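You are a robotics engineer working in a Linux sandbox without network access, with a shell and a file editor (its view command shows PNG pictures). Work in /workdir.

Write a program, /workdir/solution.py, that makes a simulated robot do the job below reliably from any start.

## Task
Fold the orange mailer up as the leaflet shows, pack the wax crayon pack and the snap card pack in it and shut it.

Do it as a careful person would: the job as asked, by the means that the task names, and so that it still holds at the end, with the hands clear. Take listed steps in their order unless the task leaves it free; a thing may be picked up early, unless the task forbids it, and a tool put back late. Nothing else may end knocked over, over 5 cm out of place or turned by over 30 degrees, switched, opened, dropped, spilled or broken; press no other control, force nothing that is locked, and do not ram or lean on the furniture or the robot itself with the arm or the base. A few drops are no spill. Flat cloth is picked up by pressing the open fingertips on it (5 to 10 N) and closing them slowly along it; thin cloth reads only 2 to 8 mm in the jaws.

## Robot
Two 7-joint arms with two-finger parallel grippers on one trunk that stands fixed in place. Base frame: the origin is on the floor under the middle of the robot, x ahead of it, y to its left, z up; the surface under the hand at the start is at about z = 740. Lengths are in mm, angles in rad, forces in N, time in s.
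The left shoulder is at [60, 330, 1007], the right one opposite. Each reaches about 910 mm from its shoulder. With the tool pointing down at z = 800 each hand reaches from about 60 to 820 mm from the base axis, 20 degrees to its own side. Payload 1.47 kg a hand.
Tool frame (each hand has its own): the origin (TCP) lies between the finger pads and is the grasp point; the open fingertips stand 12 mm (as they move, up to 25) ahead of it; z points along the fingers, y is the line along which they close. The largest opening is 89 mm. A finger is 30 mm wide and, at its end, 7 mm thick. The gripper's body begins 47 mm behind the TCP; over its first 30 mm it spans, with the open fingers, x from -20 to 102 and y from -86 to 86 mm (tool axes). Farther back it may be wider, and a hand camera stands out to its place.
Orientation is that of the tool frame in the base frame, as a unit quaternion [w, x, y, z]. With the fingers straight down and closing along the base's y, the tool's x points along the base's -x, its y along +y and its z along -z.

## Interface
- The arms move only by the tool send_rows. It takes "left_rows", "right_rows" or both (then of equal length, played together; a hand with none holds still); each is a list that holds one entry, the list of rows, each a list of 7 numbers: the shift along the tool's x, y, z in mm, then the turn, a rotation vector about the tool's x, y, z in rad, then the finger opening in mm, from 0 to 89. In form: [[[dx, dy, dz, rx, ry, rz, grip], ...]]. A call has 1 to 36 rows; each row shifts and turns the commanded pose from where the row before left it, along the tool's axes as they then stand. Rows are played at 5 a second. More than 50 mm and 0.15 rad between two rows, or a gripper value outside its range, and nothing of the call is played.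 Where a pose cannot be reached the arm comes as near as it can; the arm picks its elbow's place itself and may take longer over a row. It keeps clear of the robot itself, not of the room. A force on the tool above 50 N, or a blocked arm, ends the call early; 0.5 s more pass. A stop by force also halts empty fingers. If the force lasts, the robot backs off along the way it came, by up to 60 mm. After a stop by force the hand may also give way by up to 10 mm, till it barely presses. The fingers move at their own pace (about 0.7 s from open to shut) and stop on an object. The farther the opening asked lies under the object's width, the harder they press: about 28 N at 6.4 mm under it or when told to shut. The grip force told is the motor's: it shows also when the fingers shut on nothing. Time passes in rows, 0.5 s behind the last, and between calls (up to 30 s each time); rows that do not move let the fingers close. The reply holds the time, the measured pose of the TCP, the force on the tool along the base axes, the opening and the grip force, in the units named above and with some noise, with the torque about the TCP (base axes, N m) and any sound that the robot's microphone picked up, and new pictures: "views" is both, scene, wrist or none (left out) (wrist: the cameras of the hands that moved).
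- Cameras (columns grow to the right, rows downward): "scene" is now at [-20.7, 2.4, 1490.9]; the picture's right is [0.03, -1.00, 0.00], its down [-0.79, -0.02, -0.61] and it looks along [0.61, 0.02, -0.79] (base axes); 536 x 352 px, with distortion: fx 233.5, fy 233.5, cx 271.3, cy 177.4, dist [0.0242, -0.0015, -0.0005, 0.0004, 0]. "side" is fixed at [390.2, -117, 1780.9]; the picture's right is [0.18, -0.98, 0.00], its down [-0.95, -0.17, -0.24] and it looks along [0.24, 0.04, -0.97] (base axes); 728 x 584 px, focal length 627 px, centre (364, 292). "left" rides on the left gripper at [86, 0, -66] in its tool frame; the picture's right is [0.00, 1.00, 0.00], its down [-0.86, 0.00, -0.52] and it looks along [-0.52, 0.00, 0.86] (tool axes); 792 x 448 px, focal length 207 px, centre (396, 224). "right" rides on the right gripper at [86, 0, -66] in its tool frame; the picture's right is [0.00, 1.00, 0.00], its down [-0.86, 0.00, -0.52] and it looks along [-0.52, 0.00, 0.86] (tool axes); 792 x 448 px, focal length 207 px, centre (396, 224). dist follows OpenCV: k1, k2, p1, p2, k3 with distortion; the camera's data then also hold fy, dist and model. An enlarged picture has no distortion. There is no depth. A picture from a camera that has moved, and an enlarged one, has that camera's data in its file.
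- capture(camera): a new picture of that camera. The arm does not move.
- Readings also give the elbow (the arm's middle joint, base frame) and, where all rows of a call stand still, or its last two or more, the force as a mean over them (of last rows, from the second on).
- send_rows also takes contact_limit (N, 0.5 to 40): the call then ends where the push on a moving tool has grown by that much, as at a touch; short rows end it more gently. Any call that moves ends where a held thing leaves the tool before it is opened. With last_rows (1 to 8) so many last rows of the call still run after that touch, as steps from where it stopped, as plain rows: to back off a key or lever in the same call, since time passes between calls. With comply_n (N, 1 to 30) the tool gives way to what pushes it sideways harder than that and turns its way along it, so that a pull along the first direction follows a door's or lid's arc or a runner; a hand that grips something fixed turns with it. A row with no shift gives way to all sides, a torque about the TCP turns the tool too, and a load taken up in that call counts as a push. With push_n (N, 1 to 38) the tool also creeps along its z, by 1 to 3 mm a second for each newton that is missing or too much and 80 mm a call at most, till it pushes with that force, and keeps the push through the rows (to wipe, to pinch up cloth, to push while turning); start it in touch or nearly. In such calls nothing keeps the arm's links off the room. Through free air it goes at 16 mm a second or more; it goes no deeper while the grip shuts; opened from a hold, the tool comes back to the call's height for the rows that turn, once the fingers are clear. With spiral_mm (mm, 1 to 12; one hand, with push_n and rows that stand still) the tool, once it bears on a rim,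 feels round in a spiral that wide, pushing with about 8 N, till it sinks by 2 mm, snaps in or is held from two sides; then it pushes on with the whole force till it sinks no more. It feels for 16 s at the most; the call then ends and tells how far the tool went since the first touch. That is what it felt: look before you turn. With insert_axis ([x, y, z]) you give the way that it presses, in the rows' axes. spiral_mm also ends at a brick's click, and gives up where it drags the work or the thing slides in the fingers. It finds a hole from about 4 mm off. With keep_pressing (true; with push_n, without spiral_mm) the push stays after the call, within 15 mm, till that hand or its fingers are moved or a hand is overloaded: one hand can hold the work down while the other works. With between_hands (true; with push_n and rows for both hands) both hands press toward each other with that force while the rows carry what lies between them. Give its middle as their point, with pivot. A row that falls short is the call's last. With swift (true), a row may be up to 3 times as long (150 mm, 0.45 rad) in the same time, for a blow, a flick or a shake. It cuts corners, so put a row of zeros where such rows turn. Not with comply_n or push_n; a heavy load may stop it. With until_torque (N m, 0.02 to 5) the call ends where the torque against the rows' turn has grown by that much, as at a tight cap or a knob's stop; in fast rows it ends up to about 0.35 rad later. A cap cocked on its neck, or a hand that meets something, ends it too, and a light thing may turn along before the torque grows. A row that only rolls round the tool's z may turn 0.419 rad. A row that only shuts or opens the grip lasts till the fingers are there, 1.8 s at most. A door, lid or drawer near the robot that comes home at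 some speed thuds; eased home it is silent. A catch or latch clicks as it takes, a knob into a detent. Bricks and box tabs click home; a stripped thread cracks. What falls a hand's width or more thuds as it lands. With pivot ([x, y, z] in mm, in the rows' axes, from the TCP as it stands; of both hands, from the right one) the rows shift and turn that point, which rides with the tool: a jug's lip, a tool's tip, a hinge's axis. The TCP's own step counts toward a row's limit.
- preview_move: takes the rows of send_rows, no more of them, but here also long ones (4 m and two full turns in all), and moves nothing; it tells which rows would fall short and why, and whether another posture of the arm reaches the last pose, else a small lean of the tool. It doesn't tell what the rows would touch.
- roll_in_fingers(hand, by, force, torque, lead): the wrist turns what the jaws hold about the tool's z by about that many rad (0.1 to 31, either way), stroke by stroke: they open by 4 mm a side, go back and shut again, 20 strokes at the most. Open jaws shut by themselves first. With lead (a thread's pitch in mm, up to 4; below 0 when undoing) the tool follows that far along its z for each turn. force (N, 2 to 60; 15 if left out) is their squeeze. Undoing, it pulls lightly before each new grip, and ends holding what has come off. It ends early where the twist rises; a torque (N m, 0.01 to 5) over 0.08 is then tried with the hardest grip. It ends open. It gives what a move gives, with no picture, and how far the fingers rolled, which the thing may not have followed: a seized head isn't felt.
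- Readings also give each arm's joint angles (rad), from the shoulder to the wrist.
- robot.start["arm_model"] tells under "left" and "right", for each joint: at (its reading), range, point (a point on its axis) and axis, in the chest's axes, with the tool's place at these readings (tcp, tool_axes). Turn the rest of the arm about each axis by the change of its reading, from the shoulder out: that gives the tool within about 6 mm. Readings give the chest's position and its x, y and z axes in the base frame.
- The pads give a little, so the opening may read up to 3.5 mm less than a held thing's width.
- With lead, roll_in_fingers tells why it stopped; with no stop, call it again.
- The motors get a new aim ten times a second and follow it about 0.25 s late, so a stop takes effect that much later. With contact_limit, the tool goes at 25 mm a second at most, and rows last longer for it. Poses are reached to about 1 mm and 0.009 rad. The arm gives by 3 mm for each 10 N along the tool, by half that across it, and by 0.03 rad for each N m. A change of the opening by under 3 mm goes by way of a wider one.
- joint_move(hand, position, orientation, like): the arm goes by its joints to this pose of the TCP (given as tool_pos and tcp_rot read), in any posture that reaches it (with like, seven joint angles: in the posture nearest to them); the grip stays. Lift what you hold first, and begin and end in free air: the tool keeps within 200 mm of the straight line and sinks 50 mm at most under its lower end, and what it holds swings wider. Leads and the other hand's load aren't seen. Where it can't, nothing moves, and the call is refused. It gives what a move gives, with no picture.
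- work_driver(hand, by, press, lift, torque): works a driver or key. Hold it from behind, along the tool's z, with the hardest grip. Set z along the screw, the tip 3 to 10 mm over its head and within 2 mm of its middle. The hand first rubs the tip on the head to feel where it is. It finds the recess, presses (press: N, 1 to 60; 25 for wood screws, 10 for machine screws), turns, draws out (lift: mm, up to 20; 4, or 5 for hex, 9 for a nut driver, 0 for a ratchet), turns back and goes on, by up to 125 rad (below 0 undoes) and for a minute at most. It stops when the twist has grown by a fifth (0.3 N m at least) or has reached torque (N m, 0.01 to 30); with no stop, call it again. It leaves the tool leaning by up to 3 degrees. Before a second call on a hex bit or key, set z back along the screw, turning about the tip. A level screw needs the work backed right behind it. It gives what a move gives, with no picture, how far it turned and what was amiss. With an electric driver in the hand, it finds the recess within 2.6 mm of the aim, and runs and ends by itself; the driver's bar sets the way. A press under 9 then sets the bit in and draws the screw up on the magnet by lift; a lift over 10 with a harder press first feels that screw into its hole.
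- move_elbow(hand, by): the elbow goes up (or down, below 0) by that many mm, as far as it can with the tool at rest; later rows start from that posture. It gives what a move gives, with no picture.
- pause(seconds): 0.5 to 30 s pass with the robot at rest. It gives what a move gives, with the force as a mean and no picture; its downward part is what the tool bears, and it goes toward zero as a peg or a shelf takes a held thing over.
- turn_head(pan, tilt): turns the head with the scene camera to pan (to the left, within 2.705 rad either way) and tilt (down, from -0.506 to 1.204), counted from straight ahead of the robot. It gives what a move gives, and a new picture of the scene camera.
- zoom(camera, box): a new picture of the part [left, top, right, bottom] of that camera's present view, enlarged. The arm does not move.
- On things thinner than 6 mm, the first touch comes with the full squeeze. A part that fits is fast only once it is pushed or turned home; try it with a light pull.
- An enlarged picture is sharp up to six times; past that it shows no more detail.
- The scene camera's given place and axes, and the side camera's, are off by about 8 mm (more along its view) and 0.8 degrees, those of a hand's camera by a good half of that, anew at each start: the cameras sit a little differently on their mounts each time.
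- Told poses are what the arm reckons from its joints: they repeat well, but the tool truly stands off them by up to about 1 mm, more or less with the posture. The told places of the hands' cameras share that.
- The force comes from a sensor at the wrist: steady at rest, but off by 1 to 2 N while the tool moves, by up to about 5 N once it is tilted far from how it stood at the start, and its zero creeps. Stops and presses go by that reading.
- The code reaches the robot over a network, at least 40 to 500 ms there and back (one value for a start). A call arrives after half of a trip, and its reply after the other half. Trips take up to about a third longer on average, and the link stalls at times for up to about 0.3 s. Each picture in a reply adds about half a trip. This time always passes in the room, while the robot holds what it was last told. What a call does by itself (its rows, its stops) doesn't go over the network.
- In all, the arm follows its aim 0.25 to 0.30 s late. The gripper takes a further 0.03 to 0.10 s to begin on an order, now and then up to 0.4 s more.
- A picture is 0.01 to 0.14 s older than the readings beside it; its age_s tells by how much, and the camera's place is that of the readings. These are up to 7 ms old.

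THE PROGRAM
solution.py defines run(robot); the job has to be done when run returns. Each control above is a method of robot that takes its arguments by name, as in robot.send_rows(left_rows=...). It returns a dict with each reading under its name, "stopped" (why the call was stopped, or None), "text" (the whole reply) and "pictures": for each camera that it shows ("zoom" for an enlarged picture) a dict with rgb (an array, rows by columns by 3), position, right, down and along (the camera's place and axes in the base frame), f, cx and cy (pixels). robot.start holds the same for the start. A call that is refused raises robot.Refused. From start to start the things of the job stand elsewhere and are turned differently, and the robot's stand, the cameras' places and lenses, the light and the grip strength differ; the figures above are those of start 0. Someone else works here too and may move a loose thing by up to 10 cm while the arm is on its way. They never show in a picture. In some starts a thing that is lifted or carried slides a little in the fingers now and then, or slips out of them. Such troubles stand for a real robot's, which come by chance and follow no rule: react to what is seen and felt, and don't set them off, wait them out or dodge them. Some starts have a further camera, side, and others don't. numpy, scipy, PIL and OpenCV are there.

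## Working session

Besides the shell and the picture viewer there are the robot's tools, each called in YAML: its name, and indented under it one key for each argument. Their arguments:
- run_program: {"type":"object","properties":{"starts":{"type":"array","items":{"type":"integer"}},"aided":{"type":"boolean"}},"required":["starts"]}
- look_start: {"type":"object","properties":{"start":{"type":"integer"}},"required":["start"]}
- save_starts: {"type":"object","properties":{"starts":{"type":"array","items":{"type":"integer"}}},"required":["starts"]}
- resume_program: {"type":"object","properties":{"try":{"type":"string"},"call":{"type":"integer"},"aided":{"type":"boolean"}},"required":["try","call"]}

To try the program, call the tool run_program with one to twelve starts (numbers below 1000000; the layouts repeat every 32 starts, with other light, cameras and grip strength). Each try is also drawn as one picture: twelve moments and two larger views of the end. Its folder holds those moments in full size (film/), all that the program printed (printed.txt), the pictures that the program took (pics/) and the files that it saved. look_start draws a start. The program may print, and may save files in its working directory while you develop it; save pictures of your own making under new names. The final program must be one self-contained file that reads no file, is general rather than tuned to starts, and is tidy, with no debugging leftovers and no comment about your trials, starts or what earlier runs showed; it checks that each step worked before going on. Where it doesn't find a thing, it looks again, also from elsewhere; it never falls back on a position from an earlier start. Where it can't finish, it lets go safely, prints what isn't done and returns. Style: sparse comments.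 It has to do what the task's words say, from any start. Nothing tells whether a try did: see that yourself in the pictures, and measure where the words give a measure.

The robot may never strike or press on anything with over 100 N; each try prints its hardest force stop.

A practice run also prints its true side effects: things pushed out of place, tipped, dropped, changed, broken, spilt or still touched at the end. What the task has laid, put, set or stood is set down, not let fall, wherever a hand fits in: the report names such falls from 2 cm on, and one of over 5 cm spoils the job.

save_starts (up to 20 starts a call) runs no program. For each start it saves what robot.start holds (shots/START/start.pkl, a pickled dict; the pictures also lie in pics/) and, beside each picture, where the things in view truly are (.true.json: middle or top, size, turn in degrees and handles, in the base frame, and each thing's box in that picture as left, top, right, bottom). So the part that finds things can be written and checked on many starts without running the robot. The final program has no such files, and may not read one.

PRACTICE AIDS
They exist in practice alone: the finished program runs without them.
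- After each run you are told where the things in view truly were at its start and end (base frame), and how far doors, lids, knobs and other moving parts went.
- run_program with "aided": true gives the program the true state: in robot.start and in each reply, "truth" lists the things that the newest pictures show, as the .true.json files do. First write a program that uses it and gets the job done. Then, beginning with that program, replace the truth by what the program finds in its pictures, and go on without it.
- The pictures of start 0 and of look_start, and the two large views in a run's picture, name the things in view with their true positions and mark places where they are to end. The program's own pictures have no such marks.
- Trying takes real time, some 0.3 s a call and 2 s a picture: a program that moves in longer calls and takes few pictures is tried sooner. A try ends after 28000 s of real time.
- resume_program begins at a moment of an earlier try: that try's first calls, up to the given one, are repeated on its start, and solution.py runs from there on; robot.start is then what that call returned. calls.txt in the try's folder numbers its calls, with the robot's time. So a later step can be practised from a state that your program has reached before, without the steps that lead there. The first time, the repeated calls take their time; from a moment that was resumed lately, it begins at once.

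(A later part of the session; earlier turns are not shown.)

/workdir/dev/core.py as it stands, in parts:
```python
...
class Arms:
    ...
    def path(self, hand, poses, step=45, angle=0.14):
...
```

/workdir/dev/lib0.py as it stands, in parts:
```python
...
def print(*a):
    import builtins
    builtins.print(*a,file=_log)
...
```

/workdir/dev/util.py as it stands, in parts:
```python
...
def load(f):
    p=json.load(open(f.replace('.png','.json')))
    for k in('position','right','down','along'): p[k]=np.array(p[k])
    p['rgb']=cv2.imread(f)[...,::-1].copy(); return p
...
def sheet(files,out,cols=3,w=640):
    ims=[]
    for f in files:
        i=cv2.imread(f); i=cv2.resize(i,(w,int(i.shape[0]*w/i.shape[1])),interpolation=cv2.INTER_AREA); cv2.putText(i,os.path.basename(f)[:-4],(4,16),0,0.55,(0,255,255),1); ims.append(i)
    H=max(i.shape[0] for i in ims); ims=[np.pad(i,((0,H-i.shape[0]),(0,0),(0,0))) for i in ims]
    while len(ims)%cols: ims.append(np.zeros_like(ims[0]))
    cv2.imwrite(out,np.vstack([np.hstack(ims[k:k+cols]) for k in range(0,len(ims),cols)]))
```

```bash
cd /workdir; cat dev/sides.py dev/lid.py dev/e12.py dev/e13.py dev/e14.py dev/e16_ok.py
```

```text
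def carry(A, hand, F, goal):
    """Slides the mailer to the goal by its front wall."""
    R = F.tool(-UP, [1, 0, 0])
    hold = at_tip(F.point(-30, -57, 38), R)
    A.go(hand, (hold[0] + 80 * UP, R, 34), (hold[0], R, 34), hold); st(A, F, 'pinch', [hand])
    place, tool = F.local(hold[0]), F.R.T @ R
    frames = [Frame(G.origin, G.yaw, F.mirror) for G in frames_between(F, goal)][1::2] + [Frame(goal.origin, goal.yaw, F.mirror)]
    A.go(hand, *[(G.point(place), G.R @ tool, 0) for G in frames]); st(A, frames[-1], 'carried', [hand])
    A.go(hand, A.shifted(hand, grip=34), A.shifted(hand, 110 * UP, 34))


def side_tool(F, e):
    """Tool axes that point at the side wall at +u from outside, e degrees downward."""
    return F.tool([-cos(e), 0, -sin(e)], [0, 1, 0])


def hold_floor(A, F, hand):
    R = F.tool([sin(15), 0, -cos(15)], [-1, 0, 0])
    spot = at_tip(F.point(-35, 0, 6.4), R)
    A.shift(hand, grip=0)
    A.swing(hand, raised(spot, 130))
    A.press(hand, spot, 22); st(A, F, 'hold')


def on_ear(F, t, a, z=22):
    """The finger against the front (t = -1) or back (1) ear when that is folded by a degrees."""
    if a <= 90:
        d = np.interp(a, (0, 90), (36, 48))
        u, v = 90.3 + d * cos(a) + 1.3 * sin(a), 57 - d * sin(a) + 1.3 * cos(a) + 15 + 16 * min(0, sin(a))
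    else:
        d = np.interp(a, (90, 150), (18, 36))
        u, v = 90.3 + d * cos(a) + 1.3 * sin(a), 57 - d * sin(a) + 1.3 * cos(a) - 15
    return at_tip(F.point(u + 3.4, t * v, z), side_tool(F, 35))


def fold_ears(A, F, hand):
    R = side_tool(F, 35)
    A.shift(hand, grip=0)
    A.swing(hand, at_tip(F.point(200, -120, 120), R))
    for t in (-1, 1):
        A.go(hand, at_tip(F.point(185, t * 112, 24), R), at_tip(F.point(128, t * 112, 22), R)); st(A, F, 'behind', [hand])
        A.go(hand, *[on_ear(F, t, a) for a in steps(-15, 90, 12)]); st(A, F, 'e90', [hand])
        A.go(hand, *[on_ear(F, t, a) for a in steps(90, 162, 12)]); st(A, F, 'e160', [hand])
        A.wait(3)
        A.go(hand, *[on_ear(F, t, a) for a in steps(162, 90, 24)], at_tip(F.point(170, t * 24, 24), R)); st(A, F, 'off', [hand])


def under_side(F, v, a):
    R = side_tool(F, 45)
    rim = F.point(93 + 133 * cos(a) + 1.3 * sin(a), v, 1.3 + 133 * sin(a) - 1.3 * cos(a))
    return at_tip(rim + 20 * R[:, 2] - 13 * F.way(-sin(45), 0, cos(45)), R)


def inner_finger(F, u, v, z, e, grip):
    """The pose that puts the inner finger's tip, on its gripping side, at this point."""
    R = side_tool(F, e)
    return at_tip(F.point(u, v, z) - grip / 2 * F.way(-sin(e), 0, cos(e)), R, grip)


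def nudge_back_wall(A, F, hand):
    """Sweeps the lid forward from behind, which brings the back wall upright."""
    R = side_tool(F, 35)
    A.go(hand, *[at_tip(F.point(p), R) for p in ((175, 120, 130), (175, 235, 135), (55, 235, 135), (55, 190, 135))])
    A.go(hand, at_tip(F.point(55, 115, 150), R), step=15); st(A, F, 'nudged', [hand])
    A.go(hand, at_tip(F.point(55, 215, 135), R), step=15); st(A, F, 'left', [hand])
    A.go(hand, *[at_tip(F.point(p), R) for p in ((55, 235, 135), (175, 235, 135), (230, 60, 110))])


def roll_side(A, F, hand, brink):
    lane = brink - 24
    start = under_side(F, lane, -3)
    out = F.way(32, 0, 0)
    A.go(hand, (start[0] + out + 70 * UP, *start[1:]), (start[0] + out, *start[1:]), start,
         *[under_side(F, lane, a) for a in steps(-3, 58, 7)],
         *[inner_finger(F, 93 + 115 * cos(a) + 6 * sin(a), np.interp(a, (58, 88), (lane, -15)), 1.3 + 115 * sin(a) - 6 * cos(a), 45, 0) for a in steps(58, 88, 6)],
         inner_finger(F, 108, -15, 112, 45, 0), inner_finger(F, 112, -15, 108, 45, 25), inner_finger(F, 108, -15, 106, 45, 48)); st(A, F, 'open', [hand])
    poses = []
    for b in steps(0, 90, 10):
        hinge = np.array([93 - 7 * sin(b), 64.3 + 7 * cos(b)])
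        u, z = hinge + np.interp(b, (0, 90), (36, 26)) * np.array([-sin(b), cos(b)]) + np.interp(b, (0, 60), (6, 1.5)) * np.array([cos(b), sin(b)])
        poses.append(inner_finger(F, u, -15, z, np.interp(b, (0, 90), (45, 62)), 48))
    A.go(hand, *poses); st(A, F, 'b90', [hand])

    def astride(e, grip, z, u=96):
        return at_tip(F.point(u, -15, z) + grip / 2 * F.way(-sin(e), 0, cos(e)), side_tool(F, e), grip)
    A.go(hand, astride(66, 48, 39, 99), astride(72, 48, 36, 98), astride(78, 42, 32), astride(84, 42, 27), astride(90, 36, 24), astride(90, 30, 22)); st(A, F, 'g30', [hand])
    A.go(hand, astride(90, 30, 24, 93), astride(90, 25, 26, 93), astride(90, 21, 28, 93), astride(90, 17, 30, 93), astride(90, 13, 32, 94), astride(90, 9, 33, 94), astride(90, 0, 32, 89.5)); st(A, F, 'g0', [hand])
    for depth in (12, 4, 4, 4):
        A.shift(hand, -depth * UP, step=4); st(A, F, 'down', [hand])
        if 'click' in A.last['text'] or A.force(hand)[2] > 32:
            break
    A.go(hand, astride(90, 0, 25, 89.5), astride(90, 30, 25, 104.5), astride(90, 30, 90, 104.5), astride(90, 0, 90, 88)); st(A, F, 'open', [hand])
    A.go(hand, *landing(astride(90, 0, 65.5, 88), 8.5)[2:]); st(A, F, 'top', [hand])
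    A.go(hand, A.shifted(hand, 12 * UP), A.shifted(hand, F.way(30, 0, 90))); st(A, F, 'off', [hand])


def withdraw(A, F, hand):
    A.go(hand, A.shifted(hand, 12 * UP), A.shifted(hand, F.way(-20, 0, 130)), A.shifted(hand, F.way(-150, 0, 150)))

def lid_axes(F, tilt):
    """The ways along the lid from its hinge and out of its inner face, when it has come tilt degrees past upright."""
    return F.way(0, -sin(tilt), cos(tilt)), F.way(0, -cos(tilt), -sin(tilt))


def on_wing(F, tilt, fold, grip, back=0, lean=15):
    """The pose of a hand that pinches the wing at +u."""
    along, inward = lid_axes(F, tilt)
    outward = F.way(cos(fold), 0, 0) + inward * sin(fold)
    R = axes(-along * cos(lean) - outward * sin(lean), along * sin(lean) - outward * cos(lean))
    tip = F.point(82, 57, 63.3) + np.interp(lean, (15, 70), (66, 62)) * along + np.interp(lean, (15, 70), (29, 22)) * outward
    return at_tip(tip - back * R[:, 2], R, 0)[0], R, grip


def tuck_wings(A, F, tilt):
    sides = {h: F.facing([0, side_of(h), 0]) for h in HANDS}
    for h in HANDS:
        A.shift(h, grip=44)
        A.swing(h, on_wing(sides[h], tilt, 0, 44, 80, 70))
    A.together({h: [on_wing(sides[h], tilt, 0, 44, 0, 70)] for h in HANDS}, step=30); st(A, F, 'astride')
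    A.together({h: [A.shifted(h, grip=0)] for h in HANDS}); st(A, F, 'pinch')
    A.together({h: [on_wing(sides[h], t, 0, 0, 0, 70) for t in steps(tilt, 0, 6)] for h in HANDS}); st(A, F, 'erect')
    for h in HANDS:
        A.shift(h, grip=16)
        A.go(h, *[on_wing(sides[h], 0, 0, 16, 0, lean) for lean in steps(70, 15, 8)]); st(A, F, 'lean')
        A.shift(h, grip=0); st(A, F, 'pinch')
    mark(A, 'upright')
    for a, b in ((0, 45), (45, 94)):
        A.together({h: [on_wing(sides[h], 0, w, 0) for w in steps(a, b, 6)] for h in HANDS}); st(A, F, 'w%d' % b)
    for a, b in ((0, 15), (15, 28), (28, 42)):
        A.together({h: [on_wing(sides[h], t, np.interp(t, (20, 40), (94, 92)), 0) for t in steps(a, b, 4)] for h in HANDS}); st(A, F, 't%d' % b)
    A.together({h: [A.shifted(h, grip=14)] for h in HANDS}); st(A, F, 'open')
    A.together({h: [on_wing(sides[h], 42, 92, 14, 60)] for h in HANDS}, step=20); st(A, F, 'out')
    A.together({h: [A.shifted(h, [0, 150 * side_of(h), 40])] for h in HANDS}); st(A, F, 'away')

def run(robot):
    A = Arms(Spy(robot)); t0 = time.time(); F = true_frame(A); edge = 348
    s = 1 if abs(F.yaw) < 90 else -1
    back = HANDS[s < 0]; front = other(back)
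    G = Frame([edge + 74, -40 * s, 740], -90 + 90 * s)
    for i in range(3):
        cage_stroke(A, F, G, edge); F = true_frame(A)
        if abs(wrap(F.yaw - G.yaw)) < 4 and abs(F.origin[0] - G.origin[0]) < 6: break
    else: return
    mark(A, 'caged')
    F = F.facing([1, 0, 0])
    fold_walls(A, F, front, back, edge - F.origin[0])
    mark(A, 'walls')
    log(time.time() - t0)

def pack(A, hand, name, F, width, level, across):
    t = truth(A.robot.capture(camera='scene'))[name]
    way = np.array([cos(t['yaw']), sin(t['yaw']), 0])
    c = np.array([*t['centre'][:2], 745.])
    way *= np.sign(way @ (c - A.chains[hand].points[0]))
    R = axes(-UP, way)
    A.shift(hand, grip=width + 24)
    A.swing(hand, at_tip(c + 110 * UP, R, width))
    grasp = at_tip(c, R, width)
    A.go(hand, (grasp[0] + 25 * UP, R, width + 24), (grasp[0], R, width + 24), (grasp[0], R, width - 7)); st(A, F, 'grasp', [hand])
    Q = F.tool(-UP, across)
    goal = at_tip(F.point(0, 4, level + 5), Q, width)[0]
    A.go(hand, (grasp[0] + 90 * UP, R, width - 7), (np.r_[goal[:2], grasp[0][2] + 90], Q, width - 7), (goal + 12 * UP, Q, width - 7)); st(A, F, 'above', [hand]); log(A.force(hand))
    A.go(hand, (goal - 3 * UP, Q, width - 7), contact_limit=3); st(A, F, 'down', [hand])
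    A.go(hand, A.shifted(hand, grip=width + 8), A.shifted(hand, 130 * UP, width + 8), A.shifted(hand, [0, side_of(hand) * 220, 150], width + 8)); st(A, F, 'put', [hand])
    log(truth(A.note(A.robot.capture(camera='scene'))).get(name))

def run(robot):
    A = Arms(Spy(robot)); t0 = time.time(); edge = 348
    for h in HANDS: A.aim[h] = (*A.aim[h][:2], 0)
    F = true_frame(A).facing([0, 1, 0])
    A.shift('left', [0, 150, 40])
    withdraw(A, F, 'right')
    h = 'right'
    F = true_frame(A).facing([0, side_of(h), 0])
    A.swing(h, at_tip(F.point(240, -20, 130), side_tool(F, 45)))
    hold_floor(A, F, other(h))
    mark(A, 'hold')
    roll_side(A, F, h, edge - F.origin[0])
    A.shift(h, F.way(130, 0, 30))
    withdraw(A, F, other(h))
    mark(A, 'rolled')
    carry(A, 'right', true_frame(A).facing([0,-1,0]), Frame([480, 0, 740], -90))
    A.shift('right', [0, -200, 30])
    mark(A, 'carried')
    F = true_frame(A)
    pack(A, 'right', 'snap card pack', F, 56, 2.5, [0, -1, 0] if False else [0, 1, 0])
    pack(A, 'left', 'wax crayon pack', F, 52, 21.5, [1, 0, 0])
    mark(A, 'packed')
    shot(A, 'scene', F.point(0, 0, 50), 250)
    log(time.time() - t0)

def leaning(way, lean):
    return axes(-UP * cos(lean) + way * sin(lean), way)

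def pack(A, hand, name, F, width, level, across, lean):
    def see(cam):
        t = truth(A.robot.capture(camera=cam))[name]
        way = np.array([cos(t['yaw']), sin(t['yaw']), 0])
        c = np.array([*t['centre'][:2], 743. + 15 * sin(lean)])
        way *= np.sign(way @ (c - A.chains[hand].points[0]))
        return at_tip(c, leaning(way, lean), width)
    grasp = see('scene')
    A.shift(hand, grip=width + 24)
    A.swing(hand, raised(grasp, 110))
    for i in range(3):
        R = grasp[1]
        A.go(hand, (grasp[0] + 28 * UP, R, width + 24))
        seen, grasp = grasp, see(hand)
        if np.linalg.norm(seen[0] - grasp[0]) < 3: break
    A.go(hand, (grasp[0] + 8 * UP, R, width + 24), (grasp[0], R, width + 24)); st(A, F, 'at', [hand])
    A.shift(hand, grip=width - 8); st(A, F, 'grasp', [hand])
    Q = leaning(F.way(across), lean)
    goal = at_tip(F.point(0, 4, level + 3 + 15 * sin(lean)), Q, width)[0]
    if not A.go(hand, (grasp[0] + 10 * UP, R, width - 8), (grasp[0] + 90 * UP, R, width - 8)): raise Failure('lift')
    above = np.r_[goal[:2], grasp[0][2] + 90]
    out = np.array([0, side_of(hand) * 230, 0])
    if not A.go(hand, (above + out, Q, width - 8), (above, Q, width - 8), (above, Q, width - 8)): raise Failure('carry')
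    A.go(hand, (goal + 30 * UP, Q, width - 8), (goal + 8 * UP, Q, width - 8), step=30); st(A, F, 'above', [hand])
    A.go(hand, (goal - 3 * UP, Q, width - 8), contact_limit=3); st(A, F, 'down', [hand])
    A.shift(hand, grip=width + 6)
    A.go(hand, (above, Q, width + 6), (above, Q, width + 6), (above + out + 30 * UP, Q, width + 6)); st(A, F, 'put', [hand])
    log(truth(A.robot.capture(camera='scene')).get(name))

def run(robot):
    A = Arms(Spy(robot)); t0 = time.time(); edge = 348
    for h in HANDS: A.aim[h] = (*A.aim[h][:2], 0)
    A.shift('left', [0, 150, 40])
    F = true_frame(A)
    pack(A, 'right', 'snap card pack', F, 56, 2.5, [0, 1, 0], 15)
    pack(A, 'left', 'wax crayon pack', F, 52, 21.5, [1, 0, 0], 0)
    mark(A, 'packed')
    shot(A, 'scene', F.point(0, 0, 50), 250)
    F = true_frame(A)
    tuck_wings(A, F, -45)
    mark(A, 'wings')
    A.wait(3); st(A, F, 'rest')
    shot(A, 'scene', F.point(0, 0, 50), 250)
    log(time.time() - t0)

def behind(F, z, v=72):
    R = F.tool([-sin(18), sin(10), -cos(18)], [1, 0, 0])
    return at_tip(F.point(-38, v, 63) + (63 - z) * R[:, 2], R)

def flap_point(F, tilt, fold, u, d):
    a = tilt + fold
    return F.point(u, 57 - 110 * sin(tilt) - d * sin(a), 63.3 + 110 * cos(tilt) + d * cos(a))

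def level_tool(F, a):
    return F.tool([-1, 0, 0], [0, sin(a), -cos(a)])

def on_flap(F, tilt, fold, u, grip=0):
    R = level_tool(F, tilt + fold)
    return at_tip(flap_point(F, tilt, fold, u, 40), R)[0], R, grip

def against_flap(F, point):
    return at_tip(point + F.way(0, -18, 10.5), level_tool(F, 100))

def run(robot):
    A = Arms(Spy(robot)); t0 = time.time()
    for h in HANDS: A.aim[h] = (*A.aim[h][:2], 0)
    F = Frame([482, -2.5, 740], -90)
    sides = {h: F.facing([0, side_of(h), 0]) for h in HANDS}
    L, R = sides['left'], sides['right']
    A.shift('left', grip=14); st(A, F, 'open')
    A.go('left', on_wing(L, 48, 90, 14, 45), step=15); st(A, F, 'out')
    A.go('left', A.shifted('left', L.way(130, 0, 30), 0))
    A.swing('left', raised(behind(L, 60, 110), 110)); st(A, F, 'swung')
    A.go('left', behind(L, 68, 82), behind(L, 60, 73), behind(L, 56), behind(L, 54)); st(A, F, 'behind')
    A.shift('right', grip=14); st(A, F, 'open')
    A.go('left', behind(L, 51), step=3); st(A, F, 'behind')
    A.go('right', on_wing(R, 48, 90, 14, 45), step=15); st(A, F, 'out')
    A.go('right', A.shifted('right', R.way(130, 0, 30), 30)); mark(A, 'held')
    T = 49
    A.swing('right', on_flap(R, T, 0, 170, 30)); st(A, F, 'swung'); mark(A, 'side')
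    A.go('right', on_flap(R, T, 0, 60, 30), step=30)
    A.shift('right', grip=0); st(A, F, 'pinch')
    A.go('right', *[on_flap(R, T, f, 60) for f in steps(0, 91, 7)]); st(A, F, 'f91')
    A.wait(3)
    A.go('right', *[on_flap(R, T, f, 60) for f in steps(91, 51, 7)]); st(A, F, 'back')
    A.shift('right', grip=20)
    A.go('right', on_flap(R, T, 51, 100, 20), *[against_flap(R, flap_point(R, T, 25, u, 30)) for u in (100, 100, 42)], step=25); st(A, F, 'over'); mark(A, 'over')
    for a, b in ((40, 75), (75, 100), (100, 128)):
        A.go('right', *[against_flap(R, flap_point(R, T, f, 42, np.interp(f, (50, 80), (30, 43)))) for f in steps(a, b, 7)]); st(A, F, 'f%d' % b)
    mark(A, 'flap')
    for k in (1, 2, 3):
        A.together({'left': [behind(L, 51 - 7.5 * j) for j in (k - .5, k)], 'right': [against_flap(R, R.point(42, -30 - 4 * j, 91 - 6 * j)) for j in (k - .5, k)]}); st(A, F, 'k%d' % k)
    A.go('right', A.shifted('right', R.way(0, -22, 3)), A.shifted('right', R.way(130, -22, 20)), step=20); st(A, F, 'off')
    mark(A, 'tucked')
    A.go('left', A.shifted('left', F.way(0, 10, 20)), A.shifted('left', L.way(60, 30, 120)), step=15); st(A, F, 'free')
    top = at_tip(F.point(0, -35, 64.5), L.tool(-UP, [1, 0, 0]))
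    A.go('left', raised(top, 110), raised(top, 70))
    for z in (30, 12, 4, -3):
        A.go('left', raised(top, z), step=8); st(A, F, 'top')
    A.go('left', raised(top, 6), raised(top, 12), raised(top, 60), step=15); st(A, F, 'free')
    A.wait(5); st(A, F, 'rest'); log(ang(A.robot.capture(camera='left')))
    log(time.time() - t0)
```

```bash
cd /workdir; cat tmp/lay.py; python3 tmp/lay.py; ls shots/0 shots/0/pics; cat shots/0/pics/*scene.true.json | head -c 2500; ls runs; du -sh runs
```

```text
import pickle,json,glob,numpy as np
for s in range(32):
    S=pickle.load(open(f'/workdir/shots/{s}/start.pkl','rb'))
    T={}
    for f in glob.glob(f'/workdir/shots/{s}/pics/*.true.json'):
        for t in json.load(open(f))['things']: T[t['name']]=t
    g=lambda n:('%4d %4d y%4d'%(*T[n]['centre'][:2],T[n]['yaw'])+' '+'x'.join('%d'%v for v in T[n]['size']) if n in T else '-')
    print(s,'|',g('orange mailer'),'|',g('wax crayon pack'),'|',g('snap card pack'),'|',len(S['pictures']),np.round(S['pictures']['scene']['position']).astype(int),S['pictures']['scene']['rgb'].shape[:2],round(S['pictures']['left']['f']),S['head pan, tilt'], np.round(S['left_tool_pos']).astype(int))
print(S.keys(), S['pictures']['scene'].keys())
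0 |  547   40 y-108 186x113x3 |  614  295 y 163 95x52x18 |  696 -403 y 177 82x56x19 | 4 [ -21    2 1491] (352, 536) 207 [0.028, 0.911] [ 433  163 1063]
1 |  548   23 y -62 186x113x3 |  678  301 y  49 95x52x18 |  659 -326 y -93 82x56x19 | 4 [ -22   10 1490] (352, 536) 207 [0.129, 0.925] [ 348  608 1036]
2 |  553   85 y -84 186x113x3 |  682  290 y  33 95x52x18 |  474 -289 y  25 82x56x19 | 4 [ -20    2 1491] (352, 536) 207 [0.024, 0.908] [ 389  252 1056]
3 |  602   76 y  70 186x113x3 |  543  352 y-143 95x52x18 |  508 -317 y-172 82x56x19 | 4 [ -22    8 1489] (352, 536) 207 [0.099, 0.93] [ 420  194 1038]
4 |  426   -2 y-115 186x113x3 |  523  321 y -63 95x52x18 |  560 -361 y  35 82x56x19 | 4 [ -26   -4 1485] (352, 536) 207 [-0.052, 0.988] [508 157 978]
5 |  599  115 y-113 186x113x3 |  598  345 y-144 95x52x18 |  484 -333 y  54 82x56x19 | 4 [ -22    2 1489] (352, 536) 207 [0.028, 0.932] [ 416  202 1056]
6 |  604   73 y 134 186x113x3 |  494  411 y -16 95x52x18 |  590 -295 y  88 82x56x19 | 4 [ -14   24 1506] (352, 536) 207 [0.271, 0.74] [ 405  224 1082]
7 |  580  -13 y -62 186x113x3 |  628  405 y 158 95x52x18 |  554 -338 y-124 82x56x19 | 4 [ -19    7 1494] (352, 536) 207 [0.087, 0.874] [440 145 993]
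8 |  561  185 y -75 186x113x3 |  553  503 y-166 95x52x18 |  648 -164 y  88 82x56x19 | 4 [ -20   14 1493] (352, 536) 207 [0.175, 0.885] [ 366  282 1081]
9 |  519  -18 y -98 186x113x3 |  571  345 y-146 95x52x18 |  638 -317 y 141 82x56x19 | 4 [ -21    2 1491] (352, 536) 207 [0.026, 0.916] [480 233 986]
10 |  514  152 y-134 186x113x3 |  493  383 y  28 95x52x18 |  721 -202 y -22 82x56x19 | 4 [ -25   10 1487] (352, 536) 207 [0.134, 0.962] [503 315 986]
11 |  506   67 y -47 186x113x3 |  506  451 y  50 95x52x18 |  460 -174 y-143 82x56x19 | 4 [ -26   20 1487] (352, 536) 207 [0.26, 0.956] [ 405  224 1080]
12 |  455   10 y -96 186x113x3 |  595  227 y-168 95x52x18 |  594 -278 y 143 82x56x19 | 4 [ -23    0 1488] (352, 536) 207 [-0.005, 0.946] [441 679 987]
13 |  566  193 y -76 186x113x3 |  578  510 y  35 95x52x18 |  551 -202 y-117 82x56x19 | 4 [ -22   16 1492] (352, 536) 207 [0.201, 0.904] [454 452 978]
14 |  572   85 y -89 186x113x3 |  723  440 y-125 95x52x18 |  698  -98 y  90 82x56x19 | 4 [ -18   10 1495] (352, 536) 207 [0.117, 0.857] [ 297  652 1037]
15 |  556   32 y-100 186x113x3 |  735  240 y-114 95x52x18 |  693 -278 y -16 82x56x19 | 4 [ -20   -8 1493] (352, 536) 207 [-0.096, 0.888] [348 608 990]
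16 |  456  112 y -96 186x113x3 |  617  381 y  65 95x52x18 |  570 -372 y 159 82x56x19 | 4 [ -23   -5 1488] (352, 536) 207 [-0.065, 0.944] [ 455  280 1008]
17 |  564   18 y-108 186x113x3 |  660  356 y  48 95x52x18 |  650 -252 y-176 82x56x19 | 4 [ -20    3 1492] (352, 536) 207 [0.04, 0.902] [ 417  200 1045]
18 |  539   10 y-146 186x113x3 |  543  315 y-140 95x52x18 |  558 -324 y -45 82x56x19 | 4 [ -23    8 1489] (352, 536) 207 [0.106, 0.939] [586 263 975]
19 |  571   39 y 149 186x113x3 |  514  393 y-109 95x52x18 |  596 -315 y-110 82x56x19 | 4 [ -21    5 1490] (352, 536) 207 [0.059, 0.92] [ 416  202 1024]
20 |  576  120 y  32 186x113x3 |  664  316 y   6 95x52x18 |  576 -232 y  30 82x56x19 | 4 [ -24   16 1488] (352, 536) 207 [0.204, 0.942] [ 309  644 1033]
21 |  663  182 y 109 186x113x3 |  510  526 y-161 95x52x18 |  584 -147 y -88 82x56x19 | 4 [ -20   15 1493] (352, 536) 207 [0.18, 0.881] [ 474  330 1053]
22 |  596   59 y  51 186x113x3 |  625  409 y  67 95x52x18 |  450 -220 y-165 82x56x19 | 4 [ -24   10 1488] (352, 536) 207 [0.124, 0.944] [ 414  208 1082]
23 |  548   83 y-137 186x113x3 |  446  361 y 122 95x52x18 |  439 -223 y  87 82x56x19 | 4 [ -25   13 1487] (352, 536) 207 [0.173, 0.96] [ 464  266 1017]
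24 |  677  116 y  92 186x113x3 |  714  483 y  83 95x52x18 |  845 -157 y  58 82x56x19 | 4 [ -15   17 1501] (352, 536) 207 [0.197, 0.789] [ 475  343 1057]
25 |  545   34 y -88 186x113x3 |  612  443 y   1 95x52x18 |  604 -292 y -69 82x56x19 | 4 [ -10    0 1508] (352, 536) 207 [0.003, 0.717] [ 441  279 1059]
26 |  491   80 y -58 186x113x3 |  495  385 y -74 95x52x18 |  568 -270 y  39 82x56x19 | 4 [ -25   15 1487] (352, 536) 207 [0.194, 0.956] [ 415  202 1081]
27 |  555   50 y -58 186x113x3 |  566  298 y -73 95x52x18 |  678 -399 y -20 82x56x19 | 4 [ -20    0 1492] (352, 536) 207 [0.0, 0.902] [ 468  258 1000]
28 |  453   -1 y-122 186x113x3 |  401  269 y 178 95x52x18 |  641 -267 y  90 82x56x19 | 4 [ -26    7 1485] (352, 536) 207 [0.098, 0.983] [476 241 974]
29 |  601   84 y 116 186x113x3 |  588  368 y  12 95x52x18 |  537 -213 y   2 82x56x19 | 4 [ -21   15 1492] (352, 536) 207 [0.18, 0.894] [479 238 996]
30 |  510  -43 y -72 186x113x3 |  491  311 y -16 95x52x18 |  477 -407 y  92 82x56x19 | 4 [ -26   -9 1485] (352, 536) 207 [-0.12, 0.983] [ 379   98 1060]
31 |  604   84 y -30 186x113x3 |  539  412 y  -1 95x52x18 |  514 -201 y 160 82x56x19 | 4 [ -20    6 1492] (352, 536) 207 [0.075, 0.894] [ 414  207 1081]
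dict_keys(['stopped', 'text', 't', 'left_tool_pos', 'left_tcp_rot', 'left_contact_force', 'left_ft_torque', 'left_opening', 'left_grasp_force', 'left_joint angles', 'left_elbow', 'right_tool_pos', 'right_tcp_rot', 'right_contact_force', 'right_ft_torque', 'right_opening', 'right_grasp_force', 'right_joint angles', 'right_elbow', 'chest position', 'chest axes', 'head pan, tilt', 'pictures', 'arm_model']) dict_keys(['position', 'right', 'down', 'along', 'f', 'cx', 'cy', 'fy', 'dist', 'model', 'age_s', 'rgb'])
shots/0:
pics
start.pkl

shots/0/pics:
000_left.json
000_left.png
000_left.true.json
000_right.json
000_right.png
000_right.true.json
000_scene.json
000_scene.png
000_scene.true.json
000_side.json
000_side.png
000_side.true.json
{"time_s": 0.0, "things": [{"name": "orange mailer", "centre": [547.0, 40.0, 741.0], "size": [186.0, 113.0, 3.0], "yaw": -108.0, "tilt": 0, "foot_top_z": [740.0, 743.0], "box": [240, 168, 293, 202]}, {"name": "wax crayon pack", "centre": [614.0, 295.0, 749.0], "size": [95.0, 52.0, 18.0], "yaw": 163.0, "tilt": 0, "foot_top_z": [740.0, 758.0], "box": [196, 159, 218, 181]}, {"name": "orange mailer inside", "top": [551.0, 39.0, 743.0], "size": [142.0, 86.0], "yaw": -108.0}, {"name": "snap card pack", "centre": [696.0, -403.0, 749.0], "size": [82.0, 56.0, 19.0], "yaw": 177.0, "tilt": 0, "foot_top_z": [740.0, 759.0], "box": [361, 149, 379, 166]}, {"name": "orange mailer right inner wall", "centre": [486.0, -144.0, 741.0], "handles": [[478.0, -166.0, 741.0]], "moves": "turns", "axis": [-0.95, 0.32, 0.0], "pivot": [496.0, -115.0, 741.0], "now": 0.0, "shut_open": [90.0, 0.0], "box": [302, 185, 325, 211]}, {"name": "orange mailer right wall top", "centre": [497.0, -112.0, 741.0], "moves": "turns", "axis": [-0.95, 0.32, 0.0], "pivot": [498.0, -108.0, 741.0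], "now": 0.0, "shut_open": [90.0, 0.0], "box": [301, 185, 310, 207]}, {"name": "orange mailer right outer wall", "centre": [508.0, -79.0, 741.0], "moves": "turns", "axis": [-0.95, 0.32, 0.0], "pivot": [518.0, -48.0, 741.0], "now": -0.0, "shut_open": [90.0, 0.0], "box": [285, 180, 308, 207]}, {"name": "orange mailer right front ear", "centre": [429.0, -42.0, 741.0], "handles": [[426.0, -61.0, 741.0]], "moves": "turns", "axis": [-0.95, 0.32, 0.0], "pivot": [434.0, -17.0, 741.0], "now": -0.0, "shut_open": [90.0, 0.0], "box": [278, 202, 296, 217]}, {"name": "orange mailer right back ear", "centre": [593.0, -96.0, 741.0], "handles": [[583.0, -114.0, 741.0]], "moves": "turns", "axis": [-0.95, 0.32, 0.0], "pivot": [603.0, -73.0, 741.0], "now": 0.0, "shut_open": [90.0, 0.0], "box": [293, 169, 307, 182]}, {"name": "orange mailer left front ear", "centre": [501.0, 176.0, 741.0], "handles": [[511.0, 194.0, 741.0]], "moves": "turns", "axis": [0.95, -0.32, 0.0], "pivot": [491.0, 153.0, 741.0], "now": -0.0, "shut_open": [90.0, 0.0], "box": [224, 186, 240, 201]}, {"name": "orange mailer front wall", "centre": [464.0, 68.0, 741.0], "moves": "turns", "axis": [0.32, 0.95, 0.0], "pivot": [493.0, 58.0, 741.0], "now": 0.0, "shut_open": [90.0, 0.0], "box": [234, 189, 284, 216]}, {"name": "orange mailer left outer wall", "centre": [586.0, 159.0, 741.0], "moves": "turns", "axis": [0.95, -0.32, 0.0], "pivot": [576.0, 129.0, 741.0], "now": 003_start0
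004_start1
005_start15
006_start15
007_start15
008_start16
009_start16
010_start16
011_start16
012_start16
013_start14
013_start15
013_start25
014_start14
014_start15
014_start25
015_start16
016_start0
017_start0
018_start0
019_start0
020_start0
021_start0
022_start0
023_start0
024_start0
025_start0
026_start0
027_start0
028_start0
029_start0
030_start0
031_start0
032_start0
033_start0
034_start0
035_start0
036_start0
037_start0
038_start0
230M	runs
```

View /workdir/start0/pics/000_scene.png

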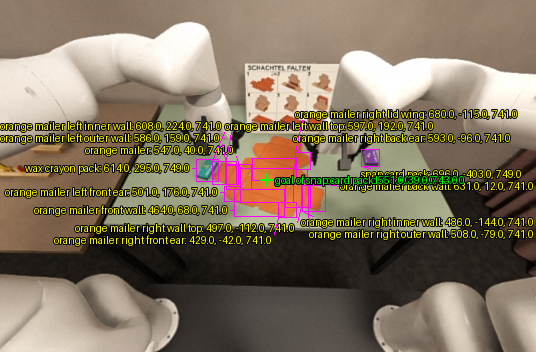

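```bash
cd /workdir; ls runs/038_start0 runs/038_start0/pics | head -40; ls runs/035_start0/pics | head; cat runs/035_start0/pics/*left.json | head -c 900; echo; cat shots/3/pics/000_left.json; echo; cat shots/3/pics/000_scene.json; python3 - <<'E'
import pickle
S=pickle.load(open('/workdir/shots/3/start.pkl','rb'))
print(S['text'][:1500]); print(S['pictures']['left'].keys())
E
```

```text
runs/038_start0:
calls.txt
film
film.png
log.txt
pics
printed.txt
solution.py

runs/038_start0/pics:
292_left.json
292_left.png
264_right.json
264_right.png
265_zoom.json
265_zoom.png

{"position": [334.1, 195.0, 1104.7], "right": [0.0026, 1.0, 0.0006], "down": [0.8561, -0.0026, 0.5169], "along": [0.5169, -0.0009, -0.8561], "f": 206.9, "cx": 396.0, "cy": 224.0, "age_s": 0.106}
{"position": [-22.3, 8.0, 1489.4], "right": [0.1, -0.995, 0.0], "down": [-0.7977, -0.0801, -0.5977], "along": [0.5948, 0.0598, -0.8017], "f": 226.7, "cx": 271.3, "cy": 177.4, "fy": 226.7, "dist": [0.0242, -0.0015, -0.0005, 0.0004, 0], "model": "radial", "age_s": 0.095}t: 0.0
left_tool_pos: [419.6, 194.2, 1037.5]
left_tcp_rot: [0.0, 0.001, 1.0, 0.001]
left_contact_force: [0.0, 0.0, 0.0]
left_ft_torque: [0.0, 0.0, 0.0]
left_opening: 88.8
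left_grasp_force: 0.1
left_joint angles: [1.258, -0.457, -0.738, 2.15, -0.311, 1.353, -2.499]
left_elbow: [64.9, 430.9, 1287.3]
right_tool_pos: [465.0, -173.4, 996.8]
right_tcp_rot: [0.0, 0.0, 1.0, 0.0]
right_contact_force: [0.0, 0.0, 0.0]
right_ft_torque: [0.0, 0.0, 0.0]
right_opening: 88.8
right_grasp_force: 0.0
right_joint angles: [1.763, -0.476, -1.201, 2.08, -0.463, 1.279, -2.393]
right_elbow: [130.0, -435.9, 1276.0]
chest position: [0.2, 0.1, 1007.2]
chest axes: [[1.0, -0.0002, 0.0], [0.0002, 1.0, 0.0], [0.0, 0.0, 1.0]]
head pan, tilt: [0.099, 0.93]
dict_keys(['position', 'right', 'down', 'along', 'f', 'cx', 'cy', 'age_s', 'rgb'])cat: 'runs/035_start0/pics/*left.json': No such file or directory
```

```bash
cd /workdir; python3 - <<'E'
import sys; sys.path.insert(0,'dev')
from util import *
sheet([f'shots/{s}/pics/000_{c}.png' for s in (3,16,24) for c in ('left','right')],'tmp/a.png',2,792)
E
```

```text
(no output)
```

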